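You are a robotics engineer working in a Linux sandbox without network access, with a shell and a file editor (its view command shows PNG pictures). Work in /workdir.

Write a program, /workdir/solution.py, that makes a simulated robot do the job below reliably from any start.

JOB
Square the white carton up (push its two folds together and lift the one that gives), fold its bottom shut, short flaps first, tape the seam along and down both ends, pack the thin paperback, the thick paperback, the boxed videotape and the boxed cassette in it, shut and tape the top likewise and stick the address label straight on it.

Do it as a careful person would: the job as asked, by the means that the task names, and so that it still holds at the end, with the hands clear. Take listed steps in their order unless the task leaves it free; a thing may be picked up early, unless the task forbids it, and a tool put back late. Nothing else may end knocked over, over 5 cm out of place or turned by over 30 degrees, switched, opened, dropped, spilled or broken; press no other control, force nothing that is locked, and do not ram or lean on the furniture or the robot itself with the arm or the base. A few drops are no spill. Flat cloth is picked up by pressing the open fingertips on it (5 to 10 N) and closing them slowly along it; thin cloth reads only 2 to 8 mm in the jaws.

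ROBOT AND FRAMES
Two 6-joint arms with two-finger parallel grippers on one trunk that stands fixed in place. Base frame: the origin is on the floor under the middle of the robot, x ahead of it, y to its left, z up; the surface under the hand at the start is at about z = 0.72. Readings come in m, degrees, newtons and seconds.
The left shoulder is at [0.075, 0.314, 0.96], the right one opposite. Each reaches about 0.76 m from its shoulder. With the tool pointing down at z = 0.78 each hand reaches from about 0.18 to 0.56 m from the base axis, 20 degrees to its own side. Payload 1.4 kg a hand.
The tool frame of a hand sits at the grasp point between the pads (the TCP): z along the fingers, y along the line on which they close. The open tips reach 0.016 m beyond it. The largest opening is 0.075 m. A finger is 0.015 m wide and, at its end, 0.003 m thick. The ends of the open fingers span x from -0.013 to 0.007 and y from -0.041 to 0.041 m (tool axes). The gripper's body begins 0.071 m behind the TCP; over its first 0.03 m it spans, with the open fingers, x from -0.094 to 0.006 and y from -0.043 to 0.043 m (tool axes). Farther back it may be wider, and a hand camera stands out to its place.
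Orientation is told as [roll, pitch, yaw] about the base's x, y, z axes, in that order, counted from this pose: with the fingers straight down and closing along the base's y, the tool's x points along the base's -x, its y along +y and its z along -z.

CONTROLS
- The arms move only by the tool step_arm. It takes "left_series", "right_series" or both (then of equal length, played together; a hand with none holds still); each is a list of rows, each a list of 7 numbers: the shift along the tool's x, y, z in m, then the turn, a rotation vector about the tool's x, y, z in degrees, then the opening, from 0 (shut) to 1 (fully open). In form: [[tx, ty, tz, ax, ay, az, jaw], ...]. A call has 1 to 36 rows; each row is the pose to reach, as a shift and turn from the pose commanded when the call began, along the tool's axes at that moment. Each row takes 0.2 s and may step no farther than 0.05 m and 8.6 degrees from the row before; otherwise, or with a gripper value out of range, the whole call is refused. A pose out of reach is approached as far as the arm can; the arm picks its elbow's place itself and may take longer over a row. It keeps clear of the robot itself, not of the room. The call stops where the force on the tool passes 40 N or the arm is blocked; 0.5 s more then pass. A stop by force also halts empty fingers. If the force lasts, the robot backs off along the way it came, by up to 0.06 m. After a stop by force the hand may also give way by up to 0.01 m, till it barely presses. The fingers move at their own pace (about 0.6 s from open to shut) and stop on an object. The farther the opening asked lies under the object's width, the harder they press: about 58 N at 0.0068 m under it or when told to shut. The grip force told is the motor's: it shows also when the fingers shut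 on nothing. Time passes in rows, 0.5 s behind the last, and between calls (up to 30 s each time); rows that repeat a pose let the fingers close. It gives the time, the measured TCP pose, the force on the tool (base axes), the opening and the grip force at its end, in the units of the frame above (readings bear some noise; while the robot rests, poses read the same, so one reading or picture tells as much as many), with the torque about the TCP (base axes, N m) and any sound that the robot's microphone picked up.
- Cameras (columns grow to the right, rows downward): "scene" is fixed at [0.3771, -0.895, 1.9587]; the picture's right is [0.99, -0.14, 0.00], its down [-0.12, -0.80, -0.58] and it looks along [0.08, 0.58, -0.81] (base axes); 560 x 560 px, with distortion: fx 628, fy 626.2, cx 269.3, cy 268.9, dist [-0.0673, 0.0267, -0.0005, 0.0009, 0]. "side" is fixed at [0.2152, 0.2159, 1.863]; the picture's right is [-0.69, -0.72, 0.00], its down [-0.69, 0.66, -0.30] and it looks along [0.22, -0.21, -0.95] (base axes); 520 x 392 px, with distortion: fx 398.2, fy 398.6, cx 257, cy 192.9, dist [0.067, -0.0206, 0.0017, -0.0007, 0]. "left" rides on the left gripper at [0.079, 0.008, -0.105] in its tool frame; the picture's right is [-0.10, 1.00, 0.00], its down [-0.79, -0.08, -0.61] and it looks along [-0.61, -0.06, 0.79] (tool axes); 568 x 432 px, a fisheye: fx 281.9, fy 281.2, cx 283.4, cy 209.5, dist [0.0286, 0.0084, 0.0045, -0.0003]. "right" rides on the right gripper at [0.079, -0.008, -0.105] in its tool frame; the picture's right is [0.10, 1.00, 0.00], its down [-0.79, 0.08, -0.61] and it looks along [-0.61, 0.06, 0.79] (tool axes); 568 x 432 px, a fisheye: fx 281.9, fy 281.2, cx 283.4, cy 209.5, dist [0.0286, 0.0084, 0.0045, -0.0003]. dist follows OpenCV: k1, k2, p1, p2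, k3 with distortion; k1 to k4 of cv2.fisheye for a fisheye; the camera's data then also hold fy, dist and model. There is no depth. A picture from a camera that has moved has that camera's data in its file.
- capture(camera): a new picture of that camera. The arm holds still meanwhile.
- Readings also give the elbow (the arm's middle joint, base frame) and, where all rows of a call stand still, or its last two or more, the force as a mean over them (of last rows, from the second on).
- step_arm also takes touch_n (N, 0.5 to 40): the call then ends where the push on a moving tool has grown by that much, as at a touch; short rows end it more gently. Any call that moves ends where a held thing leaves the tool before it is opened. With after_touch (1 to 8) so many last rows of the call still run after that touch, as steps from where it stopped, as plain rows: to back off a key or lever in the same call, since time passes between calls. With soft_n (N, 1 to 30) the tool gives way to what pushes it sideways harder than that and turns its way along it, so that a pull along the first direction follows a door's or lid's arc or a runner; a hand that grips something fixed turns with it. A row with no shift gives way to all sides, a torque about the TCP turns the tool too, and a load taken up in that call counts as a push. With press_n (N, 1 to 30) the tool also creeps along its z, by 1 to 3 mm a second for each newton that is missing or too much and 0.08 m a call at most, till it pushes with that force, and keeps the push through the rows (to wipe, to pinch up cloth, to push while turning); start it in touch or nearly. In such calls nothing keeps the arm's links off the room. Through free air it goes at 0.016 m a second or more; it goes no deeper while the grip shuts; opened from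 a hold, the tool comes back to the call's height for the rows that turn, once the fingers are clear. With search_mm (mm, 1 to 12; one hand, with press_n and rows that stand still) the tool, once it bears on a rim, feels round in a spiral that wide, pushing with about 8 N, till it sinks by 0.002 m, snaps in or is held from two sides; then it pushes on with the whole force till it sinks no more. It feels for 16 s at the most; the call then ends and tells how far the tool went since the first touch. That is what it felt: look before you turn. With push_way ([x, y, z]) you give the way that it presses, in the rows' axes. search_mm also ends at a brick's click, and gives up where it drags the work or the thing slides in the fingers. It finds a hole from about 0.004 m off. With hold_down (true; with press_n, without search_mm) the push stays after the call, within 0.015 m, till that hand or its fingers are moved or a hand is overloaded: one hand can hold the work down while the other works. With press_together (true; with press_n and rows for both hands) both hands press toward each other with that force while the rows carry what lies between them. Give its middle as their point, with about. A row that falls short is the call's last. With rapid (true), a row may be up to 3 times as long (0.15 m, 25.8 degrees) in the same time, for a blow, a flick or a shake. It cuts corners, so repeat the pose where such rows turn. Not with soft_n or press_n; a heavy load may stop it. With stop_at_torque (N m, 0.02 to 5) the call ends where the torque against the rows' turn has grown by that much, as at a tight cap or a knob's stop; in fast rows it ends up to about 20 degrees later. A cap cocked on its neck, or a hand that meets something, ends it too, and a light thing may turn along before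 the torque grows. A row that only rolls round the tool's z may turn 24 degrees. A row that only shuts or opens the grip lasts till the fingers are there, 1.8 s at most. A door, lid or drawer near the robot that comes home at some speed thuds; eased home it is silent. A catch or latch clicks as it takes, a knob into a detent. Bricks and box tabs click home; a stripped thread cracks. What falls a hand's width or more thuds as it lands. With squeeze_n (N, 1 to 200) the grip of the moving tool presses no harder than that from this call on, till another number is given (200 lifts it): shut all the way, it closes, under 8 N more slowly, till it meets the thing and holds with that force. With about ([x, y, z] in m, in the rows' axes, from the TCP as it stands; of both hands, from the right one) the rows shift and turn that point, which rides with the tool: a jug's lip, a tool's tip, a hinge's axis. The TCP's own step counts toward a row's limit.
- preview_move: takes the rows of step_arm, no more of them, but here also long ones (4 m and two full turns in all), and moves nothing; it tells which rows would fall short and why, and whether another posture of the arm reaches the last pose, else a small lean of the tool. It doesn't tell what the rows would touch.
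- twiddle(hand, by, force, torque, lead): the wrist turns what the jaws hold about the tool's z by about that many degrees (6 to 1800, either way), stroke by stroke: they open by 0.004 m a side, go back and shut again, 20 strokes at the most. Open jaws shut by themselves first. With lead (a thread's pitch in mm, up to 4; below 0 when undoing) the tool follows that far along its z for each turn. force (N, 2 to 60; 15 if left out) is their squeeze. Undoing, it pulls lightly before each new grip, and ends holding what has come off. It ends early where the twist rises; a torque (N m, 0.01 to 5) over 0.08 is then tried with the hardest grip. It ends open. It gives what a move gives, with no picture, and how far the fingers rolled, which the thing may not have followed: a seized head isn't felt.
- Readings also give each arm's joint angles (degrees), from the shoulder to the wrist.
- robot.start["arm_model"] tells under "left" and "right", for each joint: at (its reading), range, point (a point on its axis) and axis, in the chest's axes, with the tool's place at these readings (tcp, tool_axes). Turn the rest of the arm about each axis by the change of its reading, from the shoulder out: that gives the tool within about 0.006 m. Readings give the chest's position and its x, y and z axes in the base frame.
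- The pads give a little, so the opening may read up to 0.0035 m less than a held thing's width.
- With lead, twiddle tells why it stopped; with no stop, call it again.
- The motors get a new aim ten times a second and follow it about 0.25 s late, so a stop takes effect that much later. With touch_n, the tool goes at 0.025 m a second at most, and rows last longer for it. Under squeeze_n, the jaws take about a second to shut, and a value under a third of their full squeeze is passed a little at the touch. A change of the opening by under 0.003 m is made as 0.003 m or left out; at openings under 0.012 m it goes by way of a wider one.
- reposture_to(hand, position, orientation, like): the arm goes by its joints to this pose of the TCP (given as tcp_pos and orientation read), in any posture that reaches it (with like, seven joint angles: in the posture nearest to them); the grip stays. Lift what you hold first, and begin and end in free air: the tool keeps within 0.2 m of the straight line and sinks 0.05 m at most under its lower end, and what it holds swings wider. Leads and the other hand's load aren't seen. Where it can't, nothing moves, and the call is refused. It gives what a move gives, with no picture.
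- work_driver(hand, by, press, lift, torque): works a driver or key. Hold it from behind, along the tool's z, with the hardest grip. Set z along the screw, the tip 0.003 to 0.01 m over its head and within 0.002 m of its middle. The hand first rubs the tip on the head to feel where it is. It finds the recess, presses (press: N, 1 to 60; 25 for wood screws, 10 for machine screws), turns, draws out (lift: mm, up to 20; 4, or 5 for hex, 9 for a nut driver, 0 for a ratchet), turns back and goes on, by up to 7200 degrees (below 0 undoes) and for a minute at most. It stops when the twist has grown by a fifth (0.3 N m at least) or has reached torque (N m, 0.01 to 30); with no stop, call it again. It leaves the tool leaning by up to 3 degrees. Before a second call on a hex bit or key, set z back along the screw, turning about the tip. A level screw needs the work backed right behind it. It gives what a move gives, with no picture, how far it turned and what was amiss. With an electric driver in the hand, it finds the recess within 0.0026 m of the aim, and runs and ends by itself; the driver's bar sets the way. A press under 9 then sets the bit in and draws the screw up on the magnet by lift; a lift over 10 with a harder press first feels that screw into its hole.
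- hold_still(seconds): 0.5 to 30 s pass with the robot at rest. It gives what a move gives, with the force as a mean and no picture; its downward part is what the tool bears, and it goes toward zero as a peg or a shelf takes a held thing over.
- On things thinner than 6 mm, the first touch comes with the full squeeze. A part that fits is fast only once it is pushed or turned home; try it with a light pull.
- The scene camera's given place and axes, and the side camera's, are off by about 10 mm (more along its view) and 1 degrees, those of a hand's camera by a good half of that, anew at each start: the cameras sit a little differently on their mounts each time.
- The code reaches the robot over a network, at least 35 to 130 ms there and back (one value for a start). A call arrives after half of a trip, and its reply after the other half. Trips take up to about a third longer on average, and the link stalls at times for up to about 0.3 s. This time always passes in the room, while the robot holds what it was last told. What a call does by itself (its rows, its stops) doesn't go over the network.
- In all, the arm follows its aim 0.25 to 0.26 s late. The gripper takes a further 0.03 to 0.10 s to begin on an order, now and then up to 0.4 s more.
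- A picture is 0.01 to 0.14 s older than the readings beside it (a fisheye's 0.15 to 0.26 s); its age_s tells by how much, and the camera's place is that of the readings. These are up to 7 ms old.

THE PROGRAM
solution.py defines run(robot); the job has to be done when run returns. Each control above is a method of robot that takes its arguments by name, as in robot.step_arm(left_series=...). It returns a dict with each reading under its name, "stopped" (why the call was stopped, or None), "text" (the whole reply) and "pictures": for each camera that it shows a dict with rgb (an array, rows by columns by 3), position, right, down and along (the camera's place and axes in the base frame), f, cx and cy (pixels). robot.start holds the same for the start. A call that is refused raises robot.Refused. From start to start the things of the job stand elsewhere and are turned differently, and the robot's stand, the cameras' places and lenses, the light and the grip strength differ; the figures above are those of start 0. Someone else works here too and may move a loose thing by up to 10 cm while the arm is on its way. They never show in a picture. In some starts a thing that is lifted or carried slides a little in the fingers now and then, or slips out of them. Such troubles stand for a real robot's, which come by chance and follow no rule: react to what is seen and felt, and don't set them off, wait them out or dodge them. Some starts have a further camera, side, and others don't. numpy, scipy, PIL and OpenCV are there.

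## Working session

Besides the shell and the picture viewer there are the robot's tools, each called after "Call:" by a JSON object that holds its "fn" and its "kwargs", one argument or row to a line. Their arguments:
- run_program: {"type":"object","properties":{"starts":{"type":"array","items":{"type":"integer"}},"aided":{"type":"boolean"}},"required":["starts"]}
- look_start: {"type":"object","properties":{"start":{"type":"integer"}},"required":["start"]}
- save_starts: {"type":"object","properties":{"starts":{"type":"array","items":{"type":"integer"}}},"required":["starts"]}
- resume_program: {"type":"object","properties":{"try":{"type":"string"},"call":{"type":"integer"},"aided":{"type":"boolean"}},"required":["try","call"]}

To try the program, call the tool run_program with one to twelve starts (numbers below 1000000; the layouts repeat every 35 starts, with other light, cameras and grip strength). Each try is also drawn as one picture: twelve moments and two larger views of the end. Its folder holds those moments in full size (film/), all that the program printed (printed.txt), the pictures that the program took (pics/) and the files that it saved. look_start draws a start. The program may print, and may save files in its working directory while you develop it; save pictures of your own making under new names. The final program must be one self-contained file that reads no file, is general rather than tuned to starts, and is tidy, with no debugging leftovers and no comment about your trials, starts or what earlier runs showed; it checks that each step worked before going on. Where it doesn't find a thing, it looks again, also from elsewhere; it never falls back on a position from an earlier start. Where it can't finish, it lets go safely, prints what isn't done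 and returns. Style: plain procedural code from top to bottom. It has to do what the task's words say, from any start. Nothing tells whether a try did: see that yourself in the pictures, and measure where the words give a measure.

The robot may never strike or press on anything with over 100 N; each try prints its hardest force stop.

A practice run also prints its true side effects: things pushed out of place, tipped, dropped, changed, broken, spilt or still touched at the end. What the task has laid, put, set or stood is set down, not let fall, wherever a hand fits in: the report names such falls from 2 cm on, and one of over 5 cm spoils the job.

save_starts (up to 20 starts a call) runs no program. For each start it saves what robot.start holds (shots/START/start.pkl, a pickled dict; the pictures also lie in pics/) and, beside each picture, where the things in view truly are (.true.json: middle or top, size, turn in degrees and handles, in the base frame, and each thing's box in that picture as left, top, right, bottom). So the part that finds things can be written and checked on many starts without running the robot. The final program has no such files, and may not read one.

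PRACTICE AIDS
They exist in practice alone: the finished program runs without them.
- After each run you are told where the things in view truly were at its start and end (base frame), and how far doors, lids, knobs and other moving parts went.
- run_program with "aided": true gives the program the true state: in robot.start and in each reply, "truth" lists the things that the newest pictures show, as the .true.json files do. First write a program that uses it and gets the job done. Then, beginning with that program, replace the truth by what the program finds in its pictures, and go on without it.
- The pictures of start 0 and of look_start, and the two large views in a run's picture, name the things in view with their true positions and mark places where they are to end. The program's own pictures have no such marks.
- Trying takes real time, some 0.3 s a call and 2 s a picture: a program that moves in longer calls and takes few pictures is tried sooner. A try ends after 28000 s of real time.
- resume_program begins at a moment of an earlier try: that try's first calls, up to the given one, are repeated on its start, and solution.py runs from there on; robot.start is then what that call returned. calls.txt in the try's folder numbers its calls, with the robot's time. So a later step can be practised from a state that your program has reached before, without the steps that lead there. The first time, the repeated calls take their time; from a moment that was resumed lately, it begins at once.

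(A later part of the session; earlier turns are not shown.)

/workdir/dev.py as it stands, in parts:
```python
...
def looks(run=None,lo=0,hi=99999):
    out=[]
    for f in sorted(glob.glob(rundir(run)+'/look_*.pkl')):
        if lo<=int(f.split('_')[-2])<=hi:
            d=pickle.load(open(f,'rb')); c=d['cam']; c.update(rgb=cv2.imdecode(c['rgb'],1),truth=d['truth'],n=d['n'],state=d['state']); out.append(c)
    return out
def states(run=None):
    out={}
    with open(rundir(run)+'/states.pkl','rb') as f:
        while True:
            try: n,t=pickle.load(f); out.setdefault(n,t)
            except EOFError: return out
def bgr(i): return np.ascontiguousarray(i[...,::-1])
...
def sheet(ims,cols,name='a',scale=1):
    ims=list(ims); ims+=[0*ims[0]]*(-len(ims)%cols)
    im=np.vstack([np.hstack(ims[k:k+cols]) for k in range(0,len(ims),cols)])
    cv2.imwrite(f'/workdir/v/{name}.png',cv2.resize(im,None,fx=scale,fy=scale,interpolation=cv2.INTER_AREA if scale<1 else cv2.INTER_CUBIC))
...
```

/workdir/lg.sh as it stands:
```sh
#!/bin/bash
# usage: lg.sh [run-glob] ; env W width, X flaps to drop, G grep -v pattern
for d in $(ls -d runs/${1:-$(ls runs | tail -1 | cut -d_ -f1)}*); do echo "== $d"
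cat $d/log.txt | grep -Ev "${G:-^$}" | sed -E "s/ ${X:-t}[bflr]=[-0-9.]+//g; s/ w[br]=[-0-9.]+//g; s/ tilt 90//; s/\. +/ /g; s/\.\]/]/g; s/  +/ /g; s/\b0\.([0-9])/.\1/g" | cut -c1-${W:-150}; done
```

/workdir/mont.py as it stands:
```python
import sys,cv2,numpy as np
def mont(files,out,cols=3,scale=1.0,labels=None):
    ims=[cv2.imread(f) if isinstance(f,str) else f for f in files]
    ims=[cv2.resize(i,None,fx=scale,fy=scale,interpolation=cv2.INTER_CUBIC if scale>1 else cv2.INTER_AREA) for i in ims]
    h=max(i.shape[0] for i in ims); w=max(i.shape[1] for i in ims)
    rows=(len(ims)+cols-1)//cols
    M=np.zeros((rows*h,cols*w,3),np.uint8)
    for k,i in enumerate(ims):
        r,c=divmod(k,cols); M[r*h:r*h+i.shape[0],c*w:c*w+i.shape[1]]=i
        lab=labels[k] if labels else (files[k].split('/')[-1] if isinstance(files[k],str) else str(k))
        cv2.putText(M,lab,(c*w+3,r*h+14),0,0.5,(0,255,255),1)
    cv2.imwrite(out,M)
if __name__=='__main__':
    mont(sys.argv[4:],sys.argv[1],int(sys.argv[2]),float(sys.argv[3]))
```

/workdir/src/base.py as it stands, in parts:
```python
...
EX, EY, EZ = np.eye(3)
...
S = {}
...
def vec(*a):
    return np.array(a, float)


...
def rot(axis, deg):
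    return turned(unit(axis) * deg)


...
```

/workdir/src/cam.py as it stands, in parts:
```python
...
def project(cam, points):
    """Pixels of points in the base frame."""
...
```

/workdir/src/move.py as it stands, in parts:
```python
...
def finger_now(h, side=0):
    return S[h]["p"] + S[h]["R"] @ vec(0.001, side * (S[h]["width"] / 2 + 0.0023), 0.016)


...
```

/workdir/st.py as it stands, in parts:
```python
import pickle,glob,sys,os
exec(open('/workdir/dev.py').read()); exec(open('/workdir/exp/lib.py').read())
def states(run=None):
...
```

```bash
cd /workdir; W=120 ./lg.sh 096 | tail -24 | grep -v "label (" | head -16; cat > /tmp/a.py <<'E'
exec(open('/workdir/dev.py').read())
for r in ('095_start0','095_start3','097_start7','096_start2'):
  st=states(r); ns=sorted(st); print(r)
  for a,n in zip(ns,ns[1:]):
    if n>690 and 0.035<st[a]['right']['width']<0.04 and st[n]['right']['width']<0.003:
      o=''
      for k in (a,n,n+1):
        S.update(st[k]); h='right'
        o+=f"{k} {np.round(1000*(finger_now(h)-S['label'][0]-0.083*EZ)@rot(EZ,S['label'][1]))} F{np.round(S[h]['force'])} {S[h]['width']} "
      print('  ',o.replace('. ',' '))
L=[c for c in looks('096_start2',700,730) if c['name']=='right'][:3]
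ims=[bgr(c['rgb']) for c in L]
c=[c for c in looks('096_start2',690,705) if c['name']=='scene'][0]; u,v=np.int32(project(c,vec(0.33,-0.398,0.79)))
ims.append(cv2.resize(bgr(c['rgb'])[v-54:v+54,u-71:u+71],(568,432),interpolation=cv2.INTER_CUBIC))
sheet(ims,4,scale=0.62)
E
rm -f v/a.png; python3 /tmp/a.py
```

```text
 r tip [-112 4 -74] err [-22 -1 -9] rerr [-1 6 -0] F [-11 -5 -1] w .0
 [carried] t=995.2 n=698 at [412 -18 782] az 87.9 sh 90 fl [90 94 90 88] seen .58 | b90 f90 l90 l90 r90
 bring 1 1.0
 find label [ .34 -.392] -.2 .68
 A 702 [ 344 -394 803] yaw .0 tilt 0 [.076, .114, .0] [.802, .804] {}
 pinch 60 .007
 find label [ .344 -.393] .2 .65
 A 713 [ 347 -395 803] yaw -1.0 tilt 1 [.076, .114, .0] [.803, .804] {}
 pinch 56 .007
 A 725 [ 326 -397 890] yaw -1.0 tilt 63 [.076, .114, .0] [.84, .941] {}
 find label [ .313 -.309] 1.2 .18
 A 730 [ 319 -421 901] yaw 68.0 tilt 97 [.076, .114, .0] [.84, .961] {}
 pinch 56 -.0004
 find label [ .265 -.208] .2 .18
 A 741 [ 264 -340 728] yaw .0 tilt 180 [.076, .114, .0] [.727, .729] {}
 pinch 62 -.0114
095_start0
   726 [-42  -1   4.] F[-0  3  3.] 0.0379 727 [-39  -1  13.] F[-2  1  7.] 0.0002 728 [-42   0 133.] F[ 1  0 -3.] 0.0002 
095_start3
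   719 [-43   1   4.] F[-1  4  2.] 0.0381 720 [-41   2  13.] F[-5  2  8.] 0.0002 721 [-43   0 134.] F[ 1 -0 -4.] 0.0002 
097_start7
   772 [-42  -0   4.] F[-1  0  4.] 0.038 773 [-40  -1  12.] F[-4 -1  6.] 0.0002 774 [-44   1 133.] F[ 1  0 -4.] 0.0002 
096_start2
   707 [-42   1   3.] F[-3  1  1.] 0.0378 708 [-41   0   2.] F[-0 -3 -1.] 0.0 709 [-57  -9  36.] F[ 1  1 -2.] 0.0381 
   735 [-40  -0   1.] F[-3  2  0.] 0.037 736 [-39  -0   1.] F[-3  1 -1.] 0.0 737 [-50 -10  37.] F[-0  2 -2.] 0.0381 
   744 [-65  -2  33.] F[ 1 -2  1.] 0.0381 745 [-65  -2  33.] F[ 1 -2  2.] 0.0 746 [-72   2  70.] F[ 1 -2 -1.] 0.0381 Traceback (most recent call last):
  File "/tmp/a.py", line 8, in <module>
    S.update(st[k]); h='right'
             ~~^^^
KeyError: 755
```

View /workdir/v/a.png

```text
The path /workdir/v/a.png does not exist. Please provide a valid path.
```

```bash
cd /workdir && ls && wc -l src/*.py && cat src/label.py && cat exp/f1.py && cat mk.sh lg.sh
```

```text
dev.py
dry.py
dry_extra.py
exp
last.sh
lg.sh
mk.sh
mont.py
old
pics
runs
shots
solution.py
src
st.py
start0
sub.py
summ.py
two.sh
txt.sh
v
   213 src/base.py
    95 src/calib.py
    75 src/cam.py
   127 src/carton.py
   208 src/dbg.py
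   154 src/fold.py
   161 src/gun.py
    74 src/label.py
   261 src/move.py
   233 src/pack.py
    94 src/see.py
   182 src/square.py
   124 src/stand.py
   142 src/tape.py
   141 src/things.py
    70 src/turn.py
  2354 total


# ---------------------------------------------------------------- the label

LABEL_TOP, LANE = 0.803, 0.02


def label_pinch(at, way, slope, jaw=0.0):
    """The right hand pinching the label's end at a point while the label runs a level way."""
    return finger(at, axes(cosd(slope) * way - sind(slope) * EZ, y=EZ), jaw)


def take_label():
    """Pinches the label's free end, with the hand as level as there is room for, and peels it off the feeder."""
    def pinch_at(slope, back, up, jaw=0.0):
        height = LABEL_TOP - TABLE + np.interp(slope, (28, 60), (0.004, 0.001)) + up
        return label_pinch(beside(S["label"], -0.043 - back, 0, height), rot(EZ, S["label"][1]) @ EX, slope, jaw)

    def room(slope):
        return min(ease("right", [pinch_at(slope, 0.03, 0.01, 0.5), pinch_at(slope, 0, 0, 0.5), pinch_at(slope, 0, 0.09)], "label"), 0.007)
    for k in range(5):
        old = S["label"]
        put("label", spot_of("label", pictures() + [view("right", old[0] + 0.083 * EZ)], old[0], 0.12, old[1], 40, ["right"]))
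        log("   label", S["label"]); tl()
        slope = max(range(28, 63, 2), key=room)
        log("   pinch", slope, room(slope))
        travel("right", pinch_at(slope, 0.03, 0.01, 0.5), rest=1)
        if k < 2 and has_moved("label", S["label"], pictures()):
            continue
        reach_to("right", pinch_at(slope, 0.025, 0.003, 0.5))
        reach_to("right", pinch_at(slope, -0.002 * k, 0, 0.5))
        go(right=(None, None, 0), rest=2, squeeze_n=200)
        if S["right"]["width"] > 0.0001:
            go(right=[pinch_at(slope, 0, 0.07), pinch_at(slope, 0, 0.13)], step=0.01); snap("right"); snap(); tl()
            if S["right"]["width"] > 0.0001:
                del S["room"]["label"][1]
                return
        let_go("right", 0.5, -0.04 * S["right"]["R"][:, 2])
    raise Trouble("the label is not peeled off")


def rub(d, m, force=0.0, above=0.0, jaw=0.0):
    """The left hand's fingertips on the carton's top."""
    return leaning("left", finger(rim_at(d, m, CARD + above), tilted(0, 35, 0), jaw), -force * EZ)


def stick_label():
    """The right hand lays the label on the carton and then holds that still; the left hand smooths the label down."""
    bring(FACING, 0.04, 10)
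    take_label()
    mark("peeled")

    def held(d, z, jaw=0.0):
        return label_pinch(rim_at(d, LANE, CARD + z), S["carton"]["R"][:, 0], 30, jaw)
    for _ in range(3):
        travel("right", held(-0.025, 0.11), rest=1)
        if watch("left"):
            break
    for d, z in ((-0.025, 0.085), (-0.025, 0.05), (-0.035, 0.025), (-0.044, 0.006)):
        reach_to("right", held(d, z), 1)
    snap("left"); snap(); tl(1)
    travel("left", rub(0.03, LANE, 0, 0.03))
    go(left=[rub(0.03, LANE), rub(0.03, LANE, 5)], step=0.01, rest=2)
    go(right=[held(-0.044, 0.011, 0.17)] * 3 + [held(-0.09, 0.014, 0.17)] + [held(-0.09, 0.014)] * 3 + [leaning("right", held(-0.09, 0.002), -10 * EZ)], step=0.008)
    go(left=[rub(0.03, LANE), rub(0.03, LANE, 0, 0.025)])
    for jaw in (0, 0.65):
        go(left=[rub(-0.052, LANE, 0, 0.025, jaw)], rest=1)
        go(left=[rub(-0.052, LANE, 0, 0, jaw), rub(-0.052, LANE, 4, 0, jaw), rub(0.07, LANE, 4, 0, jaw), rub(0.07, LANE, 0, 0.025, jaw)], step=0.01)
    go(right=[held(-0.09, 0.004), held(-0.11, 0.04)], step=0.012)
    locate(); check("labelled"); tl(1)
    showing = brown(np.array([rim_at(d, 0, CARD) for d in np.linspace(-0.035, 0.035, 8)]), EZ)
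    log("   showing", showing)
    if showing:
        raise Trouble("the label doesn't lie on the carton")


def shut_and_tape(end, depth):
    return [(f"near {end} flap", crease_near_flap), (f"three {end} flaps", lambda: fold_three_flaps(depth)), (f"last {end} flap", crease_long_flaps),
            (f"{end} taped", tape_seam)]


def run(robot):
    robot = begin(robot)
    stages = [("found", find_things), ("square", square_up), ("stood", stand_up), *shut_and_tape("bottom", 0.024), ("laid", lay_down), ("turned", stand_up),
              *[(name, pack_next) for name in ITEMS], *shut_and_tape("top", 0.012), ("gun back", return_gun), ("label", stick_label)]
    done = S.setdefault("done", [])
    last = max([-1] + [k for k, (name, _) in enumerate(stages) if name in done])
    for name, stage in stages[last + 1:]:
        for k in range(4):
            try:
                stage()
                break
            except Again as why:
                log("   AGAIN", name, why)
                withdraw()
        else:
            raise Trouble(name)
        done.append(name)
        if name == "found":
            align()
        mark(name)
#!/bin/bash
# usage: [RES="run:call run:call"] mk.sh exp/file.py   (sources listed in src/ORDER)
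f=$1; shift
cat $(sed 's#.*#src/&.py#' src/ORDER) src/dbg.py > solution.py
if [ -n "$RES" ]; then python3 - >> solution.py <<P
import pickle,glob,base64,zlib
out=[]
for item in "$RES".split():
    run,call=item.split(':')
    d=(glob.glob('runs/'+run) or glob.glob('runs/'+run+'_*'))[0]; best=None
    with open(d+'/states.pkl','rb') as f:
        while True:
            try: n,st=pickle.load(f)
            except EOFError: break
            if n==int(call) and not best: best=(n,st)
    assert best, item
    out.append(best)
print('_RESUME = "%s"'%base64.b64encode(zlib.compress(pickle.dumps(out))).decode())
P
fi
cat $f >> solution.py
python3 -c "import ast;ast.parse(open('solution.py').read())"
#!/bin/bash
# usage: lg.sh [run-glob] ; env W width, X flaps to drop, G grep -v pattern
for d in $(ls -d runs/${1:-$(ls runs | tail -1 | cut -d_ -f1)}*); do echo "== $d"
cat $d/log.txt | grep -Ev "${G:-^$}" | sed -E "s/ ${X:-t}[bflr]=[-0-9.]+//g; s/ w[br]=[-0-9.]+//g; s/ tilt 90//; s/\. +/ /g; s/\.\]/]/g; s/  +/ /g; s/\b0\.([0-9])/.\1/g" | cut -c1-${W:-150}; done
```

```bash
cd /workdir && cat dev.py && cat src/dbg.py && cat sub.py && ls runs 2>/dev/null | tail -20; ls | head -50
```

```text
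import pickle,glob,sys,json,time
for _n in open('/workdir/src/ORDER').read().split(): exec(compile(open(f'/workdir/src/{_n}.py').read(),f'/workdir/src/{_n}.py','exec'))
np.set_printoptions(precision=4, suppress=True, linewidth=200)
sys.path.insert(0,'/workdir')
from mont import mont
def start(s): return pickle.load(open(f'/workdir/shots/{s}/start.pkl','rb'))
def rundir(run=None):
    if not run: return sorted(glob.glob('/workdir/runs/*'))[-1]
    return (glob.glob('/workdir/runs/'+run) or glob.glob('/workdir/runs/'+run+'_*'))[0]
def looks(run=None,lo=0,hi=99999):
    out=[]
    for f in sorted(glob.glob(rundir(run)+'/look_*.pkl')):
        if lo<=int(f.split('_')[-2])<=hi:
            d=pickle.load(open(f,'rb')); c=d['cam']; c.update(rgb=cv2.imdecode(c['rgb'],1),truth=d['truth'],n=d['n'],state=d['state']); out.append(c)
    return out
def states(run=None):
    out={}
    with open(rundir(run)+'/states.pkl','rb') as f:
        while True:
            try: n,t=pickle.load(f); out.setdefault(n,t)
            except EOFError: return out
def bgr(i): return np.ascontiguousarray(i[...,::-1])
def true_things(s):
    out={}
    for f in sorted(glob.glob(f'/workdir/shots/{s}/pics/*.true.json')):
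        for t in json.load(open(f))['things']: out[t['name']]=t
    return out
def sheet(ims,cols,name='a',scale=1):
    ims=list(ims); ims+=[0*ims[0]]*(-len(ims)%cols)
    im=np.vstack([np.hstack(ims[k:k+cols]) for k in range(0,len(ims),cols)])
    cv2.imwrite(f'/workdir/v/{name}.png',cv2.resize(im,None,fx=scale,fy=scale,interpolation=cv2.INTER_AREA if scale<1 else cv2.INTER_CUBIC))
load_arms(start(9))
for _h in HANDS: S[_h].update(load=[],weight=None)
def surveys(*runs):
    DS=pickle.load(open('/workdir/old/survey060.pkl','rb')) if not runs else {}
    for d in sorted(sum([glob.glob(f'/workdir/runs/{r}_*/survey.pkl') for r in runs or ['*']],[])):
        run=d.split('/')[-2]; s=int(run.split('start')[1])
        if s in DS: continue
        C=looks(run)[:18]
        for c,(a,R) in zip(C,pickle.load(open(d,'rb'))): c['at'],c['R']=a,R
        DS[s]=C
    for C in DS.values():
        for c in C: c.setdefault('name',c.get('hand'))
    return DS
LAYOUTS=pickle.load(open('/workdir/old/layouts.pkl','rb'))
def draw(cam,c,kind=None):
    im=bgr(cam['rgb']).copy() if kind is None else cv2.cvtColor(np.uint8(card_paint(cam)*255),cv2.COLOR_GRAY2BGR)
    im[cam['hidden']>0]//=2
    w,n=outline(cam,c); px=project(cam,rims(c).reshape(-1,3))
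    for p in px[w]: cv2.circle(im,(int(p[0]*16),int(p[1]*16)),16,(0,0,255),-1,shift=4)
    return im

def setup(s):
    """room from the truth of a layout"""
    S.clear(); load_arms(start(s)); T=LAYOUTS[s]
    S["room"]={"table": [box((0.6, 0, TABLE - 0.05), (0.75, 2, 0.1))], "trunk": [box((-0.035, 0, 0.665), (0.41, 0.92, 0.41))]}
    flat=lambda p: vec(p[0],p[1],TABLE)
    l=T['address label']; lab=(flat(l['centre']),(l['yaw']+180)%180-90); put('label',lab)
    put('board',(beside(lab,0.065,0.068),lab[1])); put('gun',(beside(S['board'],-0.094,0.053),lab[1]+2))
    a,b=vec(*T['thin paperback']['centre']),vec(*T['boxed cassette']['centre']); rack=(flat((a+b)/2),math.degrees(math.atan2(*(b-a)[1::-1]))-90); put('rack',rack)
    for n,i in ITEMS.items(): put(n,(beside(rack,0,i['slot']),rack[1]))
    if 'white carton' in T:
        c=T['white carton']; put_carton(lying(vec(*c['centre'])+rot(EZ,c['yaw'])@vec(0.075,0,0),c['yaw'],2))
    else:
        w=T.get('white carton left wall') or T['white carton back wall']; ax=w['axis']; yaw=math.degrees(math.atan2(ax[1],ax[0]))+90
        put_carton(lying(vec(*w['centre'])+rot(EZ,yaw)@vec(0.11 if 'left' in w['name'] else -0.075,0,0),yaw,2))
    S['edge']=0.29
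    for h in HANDS: S[h]['mount']=(vec(0.079,0,-0.105),np.eye(3)); S[h].update(load=[],weight=None)
def plan_view(extra=(),size=380):
    im=np.full((size*3//5,size,3),255,np.uint8); k=size/1.3
    pt=lambda p:(int((0.65-p[1])*k),int((0.9-p[0])*k))
    for col,boxes in [((150,150,150),obstacles('table','carton')),((0,160,0),S['room'].get('carton',[]))]+list(extra):
        for c,h,R in boxes:
            P=c+(np.array(list(np.ndindex(2,2,2)))*2-1)*h@R.T
            cv2.polylines(im,[cv2.convexHull(np.array([pt(p) for p in P]))],True,col,1)
    return im


# ---------------------------------------------------------------- debugging
import pickle as _pickle, base64 as _b64, zlib as _zlib
np.set_printoptions(precision=4, suppress=True, linewidth=200)
_shots = [0]
_RESUME = None


def log(*a):
    a = [round(float(x), 4) if isinstance(x, (float, np.floating)) else x for x in a]
    with open("log.txt", "a") as f:
        print(*a, file=f)


def show(tag, hands=HANDS):
    r = S["last"]
    out = f"[{tag}] t={r.get('time')} {(r.get('stopped') or '')[:70]}"
    for h in hands:
        m = S[h]
        out += f"\n   {h[0]} p={m['p']} err={np.round((m['p'] - m['aim'][0]) * 1000)} rerr={np.round(rotvec(m['R'] @ m['aim'][1].T))} F={m['force']} w={m['width']} q={np.round(m['q'])}"
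    log(out)


def snap(*names):
    return [look(n) for n in names or S["fixed"] if n in S]


def truth():
    return S["truth"]


def tt(tag=""):
    out = f"   T {tag} t={S['last'].get('time')}:"
    parts = []
    for n, t in truth().items():
        if not t.get("fresh"):
            continue
        if n == "white carton":
            out += f" C{t['centre']} yaw {t['yaw']} tilt {t['tilt']};"
        elif "now" in t:
            w = n.split()
            parts.append(f"{w[3][0]}{w[2][0]}={t['now']:g}")
    log(out, " ".join(sorted(parts)))


class _Proxy:
    def __init__(self, robot, n):
        self._r, self.n, self.start, self.Refused = robot, n, robot.start, robot.Refused

    def __getattr__(self, name):
        f = getattr(self._r, name)

        def call(**kw):
            _save()
            r = f(**kw)
            self.n += 1
            _seen(r)
            if r.get("stopped") and "as much as was asked" not in r["stopped"]:
                log("   !! call", self.n, name, r["stopped"][:150])
            if "sound" in r.get("text", "") or "heard" in r.get("text", ""):
                log("   ~~ call", self.n, [l for l in r["text"].split("\n") if "sound" in l or "heard" in l])
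            return r
        return call


def _seen(r):
    for t in S.setdefault("truth", {}).values():
        t["fresh"] = False
    for t in r.get("truth") or []:
        S["truth"][t["name"]] = dict(t, fresh=True)


_saved = set()
def _save(force=False):
    if S["robot"].n in _saved and not force:
        return
    _saved.add(S["robot"].n)
    st = {k: v for k, v in S.items() if k not in ("robot", "cams")}
    st["last"] = {k: v for k, v in st["last"].items() if k != "pictures"}
    with open("states.pkl", "ab") as f:
        _pickle.dump((S["robot"].n, st), f)


_play = play
def play(tracks, **options):
    _save()
    return _play(tracks, **options)


def mark(name):
    _save(True)
    log("#### mark", name, "call", S["robot"].n, "t", S["last"].get("time"))


_begin = begin
def begin(robot):
    if _RESUME:
        states = _pickle.loads(_zlib.decompress(_b64.b64decode(_RESUME)))
        key = lambda r: np.r_[r["left_joint angles"], r["right_joint angles"], r["time"]]
        n, st = min(states, key=lambda s: np.abs(key(s[1]["last"]) - key(robot.start)).sum())
        S.update(st)
        S["room"]["trunk"] = [box((-0.035, 0, 0.665), (0.41, 0.92, 0.41))]
        for h in HANDS:
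            S[h] = {**dict(load=[], weight=None, unsure=False), **S[h]}
        S["robot"] = _Proxy(robot, n)
        note(robot.start if "left_joint angles" in robot.start else S["last"])
    else:
        _begin(_Proxy(robot, 0))
    _seen(robot.start)
    return S["robot"]


_look = look
def look(h):
    cam = _look(h)
    ok, jpg = cv2.imencode(".png", cam["rgb"])
    _pickle.dump(dict(cam=dict(cam, rgb=jpg), truth=S.get("truth"), n=S["robot"].n, state={k: v for k, v in S.items() if k not in ('robot', 'last', 'truth', 'cams')}), open(f"look_{S['robot'].n:04d}_{h}.pkl", "wb"))
    return cam


def align():
    """the rigid 2-D map from the true frame to mine"""
    T = truth()
    if "address label" not in T:
        return
    a = [T["address label"]["centre"], T["blue tape gun"]["handles"][0], (vec(*T["thin paperback"]["centre"]) + T["boxed cassette"]["centre"]) / 2]
    a, b = np.array(a)[:, :2], np.array([S["label"][0], S["gun"][0], S["rack"][0]])[:, :2]
    R = square((b - b.mean(0)).T @ (a - a.mean(0)))
    S["frame"] = (R, b.mean(0) - R @ a.mean(0))


def mine(p):
    R, t = S.get("frame", (np.eye(2), 0))
    return np.r_[R @ np.array(p[:2]) + t, p[2]]


def check(tag, hands=()):
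    """the standing carton's estimate against the truth"""
    c, T = S["carton"], truth()
    out = f"   [{tag}] t={S['last'].get('time')} n={S['robot'].n} at {np.round(c['at'] * 1000)} az {heading(c['R'][:, 0]):.1f} sh {c['shear']:.0f} fl {np.round(c['flaps'][0])} seen {c.get('seen', 0):.2f}"
    t = T.get("white carton")
    if t and t["fresh"]:
        R, _ = S.get("frame", (np.eye(2), 0))
        w = mine(t["centre"]); k = 1 if (w - c["at"]) @ c["R"][:, 1] > 0 else 3
        mid, _, o = wall(c, k)
        out += f" | err {np.round(1000 * (mid + o * CARD / 2 - w) @ c['R'])} {wrapped(heading(c['R'][:, 0]) - t['yaw'] - heading(R[:, 0]), 180):.1f} tilt {t['tilt']}"
    end = "top" if not S["racked"] else "bottom"
    out += " | " + " ".join(f"{n.split()[2][0]}{t['now']:.0f}" for n, t in sorted(T.items()) if t["fresh"] and (end + " flap" in n or "left wall" in n))
    log(out)
    for h in hands:
        top = c["at"] + HIGH / 2 * c["R"][:, 2]
        log("       ", h[0], "tip", np.round(1000 * (finger_now(h) - top) @ c["R"]), "err", np.round(1000 * (S[h]["p"] - S[h]["aim"][0]) @ c["R"]),
            "rerr", np.round(rotvec(S[h]["R"] @ S[h]["aim"][1].T) @ c["R"]), "F", np.round(S[h]["force"] @ c["R"]), "w", S[h]["width"])


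def true_grip():
    """the hand's pose in the gun's frame, from the truth"""
    g, r = truth()["blue tape gun"], S["right"]
    h = mine(g["handles"][0]); u = unit(mine(g["centre"]) - h)
    y = r["R"][:, 1] * np.sign(S["grip"][1][1, 1]); y = unit(y - u * (y @ u))
    Rg = np.column_stack([u, y, np.cross(u, y)]) @ rot(EZ, -math.degrees(math.atan2(0.018, 0.0925)))
    return Rg.T @ (r["p"] - h), Rg.T @ r["R"]


def tg(tag):
    g = truth().get("blue tape gun")
    if not g or not g["fresh"]:
        return log("   G", tag, "unseen", "w", S["right"]["width"])
    G, mineG = true_grip(), S["grip"]
    log("   G", tag, "n", S["robot"].n, "handle", np.round(1000 * mine(g["handles"][0])), g["yaw"], g["tilt"], "w", S["right"]["width"], "grip", np.round(1000 * mineG[0]), "true", np.round(1000 * G[0]),
        "rot", np.round(rotvec(G[1] @ mineG[1].T), 1), "err", np.round(1000 * (S["right"]["p"] - S["right"]["aim"][0])), "q", np.round(S["right"]["q"]))


def report(step):
    if S["robot"].start.get("truth") or truth():
        snap("side" if "side" in S else "scene")
    g = S["grip"]; a = roller_now(); R = S["carton"]["R"]
    if "blue tape gun" in truth():
        S["grip"] = true_grip()
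    b = roller_now(); X = (S["right"]["R"] @ S["grip"][1].T)[:, 0]; S["grip"] = g
    t = truth().get("white carton"); err = ""
    if t and t["fresh"]:
        c = S["carton"]; w = mine(t["centre"]); mid, _, o = wall(c, 1 if (w - c["at"]) @ R[:, 1] > 0 else 3)
        err = np.round(1000 * (w - mid - o * CARD / 2) @ R), t["yaw"]
    log("   R", S["robot"].n, np.round(vec(*step) * (1000, 1000, 1, 1, 1)), "is", np.round(1000 * a), np.round(1000 * b), "beta", round(heading((-X[2], -X @ R[:, 0]))), "trim", np.round(S["trim"] * 1000), "carton", *err)


def ti(tag, names=ITEMS, rel=False):
    """the items' true places"""
    out = f"   I {tag} n={S['robot'].n}:"
    for n in names:
        t = truth().get(n)
        if t and t["fresh"]:
            p = mine(t["centre"])
            if rel:
                out += f" {n.split()[rel - 1][:5]} {np.round(1000 * (p - rim_at(0, 0, -HIGH + CARD)) @ S['carton']['R'])} y{wrapped(t['yaw'] - heading(S['carton']['R'][:, 0]), 180):.0f} t{t['tilt']}"
            else:
                out += f" {np.round(1000 * p)} y{t['yaw']} t{t['tilt']}"
    log(out)


def tl(rel=0):
    t = truth().get("address label")
    if not t or not t["fresh"]:
        return log("   A unseen")
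    p = mine(t["centre"]); c = S["carton"]
    log("   A", S["robot"].n, np.round(1000 * ((p - rim_at(0, 0, CARD)) @ c["R"] if rel else p)), "yaw", wrapped(t["yaw"] + 90 - rel * heading(c["R"][:, 0]), 180), "tilt", t["tilt"], t["size"], t.get("foot_top_z"), {k: v for k, v in t.items() if k not in "name centre size yaw tilt foot_top_z fresh".split()})
def sub(f,a,b,n=1):
    f='/workdir/'+(f if '/' in f else 'src/'+f+'.py')
    s=open(f).read(); assert s.count(a)>=1,(f,a); assert n==0 or s.count(a)==1,(f,a,s.count(a)); open(f,'w').write(s.replace(a,b))
def between_(f,a,b,new):
    f='/workdir/'+(f if '/' in f else 'src/'+f+'.py')
    s=open(f).read(); i=s.index(a); j=s.index(b,i+1) if b else len(s); open(f,'w').write(s[:i]+new+s[j:])
088_start9
089_start9
090_start6
091_start0
091_start2
091_start3
091_start4
091_start5
091_start6
092_start3
093_start6
094_start4
095_start0
095_start2
095_start3
095_start6
095_start7
095_start8
096_start2
097_start7
dev.py
dry.py
dry_extra.py
exp
last.sh
lg.sh
mk.sh
mont.py
old
pics
runs
shots
solution.py
src
st.py
start0
sub.py
summ.py
two.sh
txt.sh
v
```

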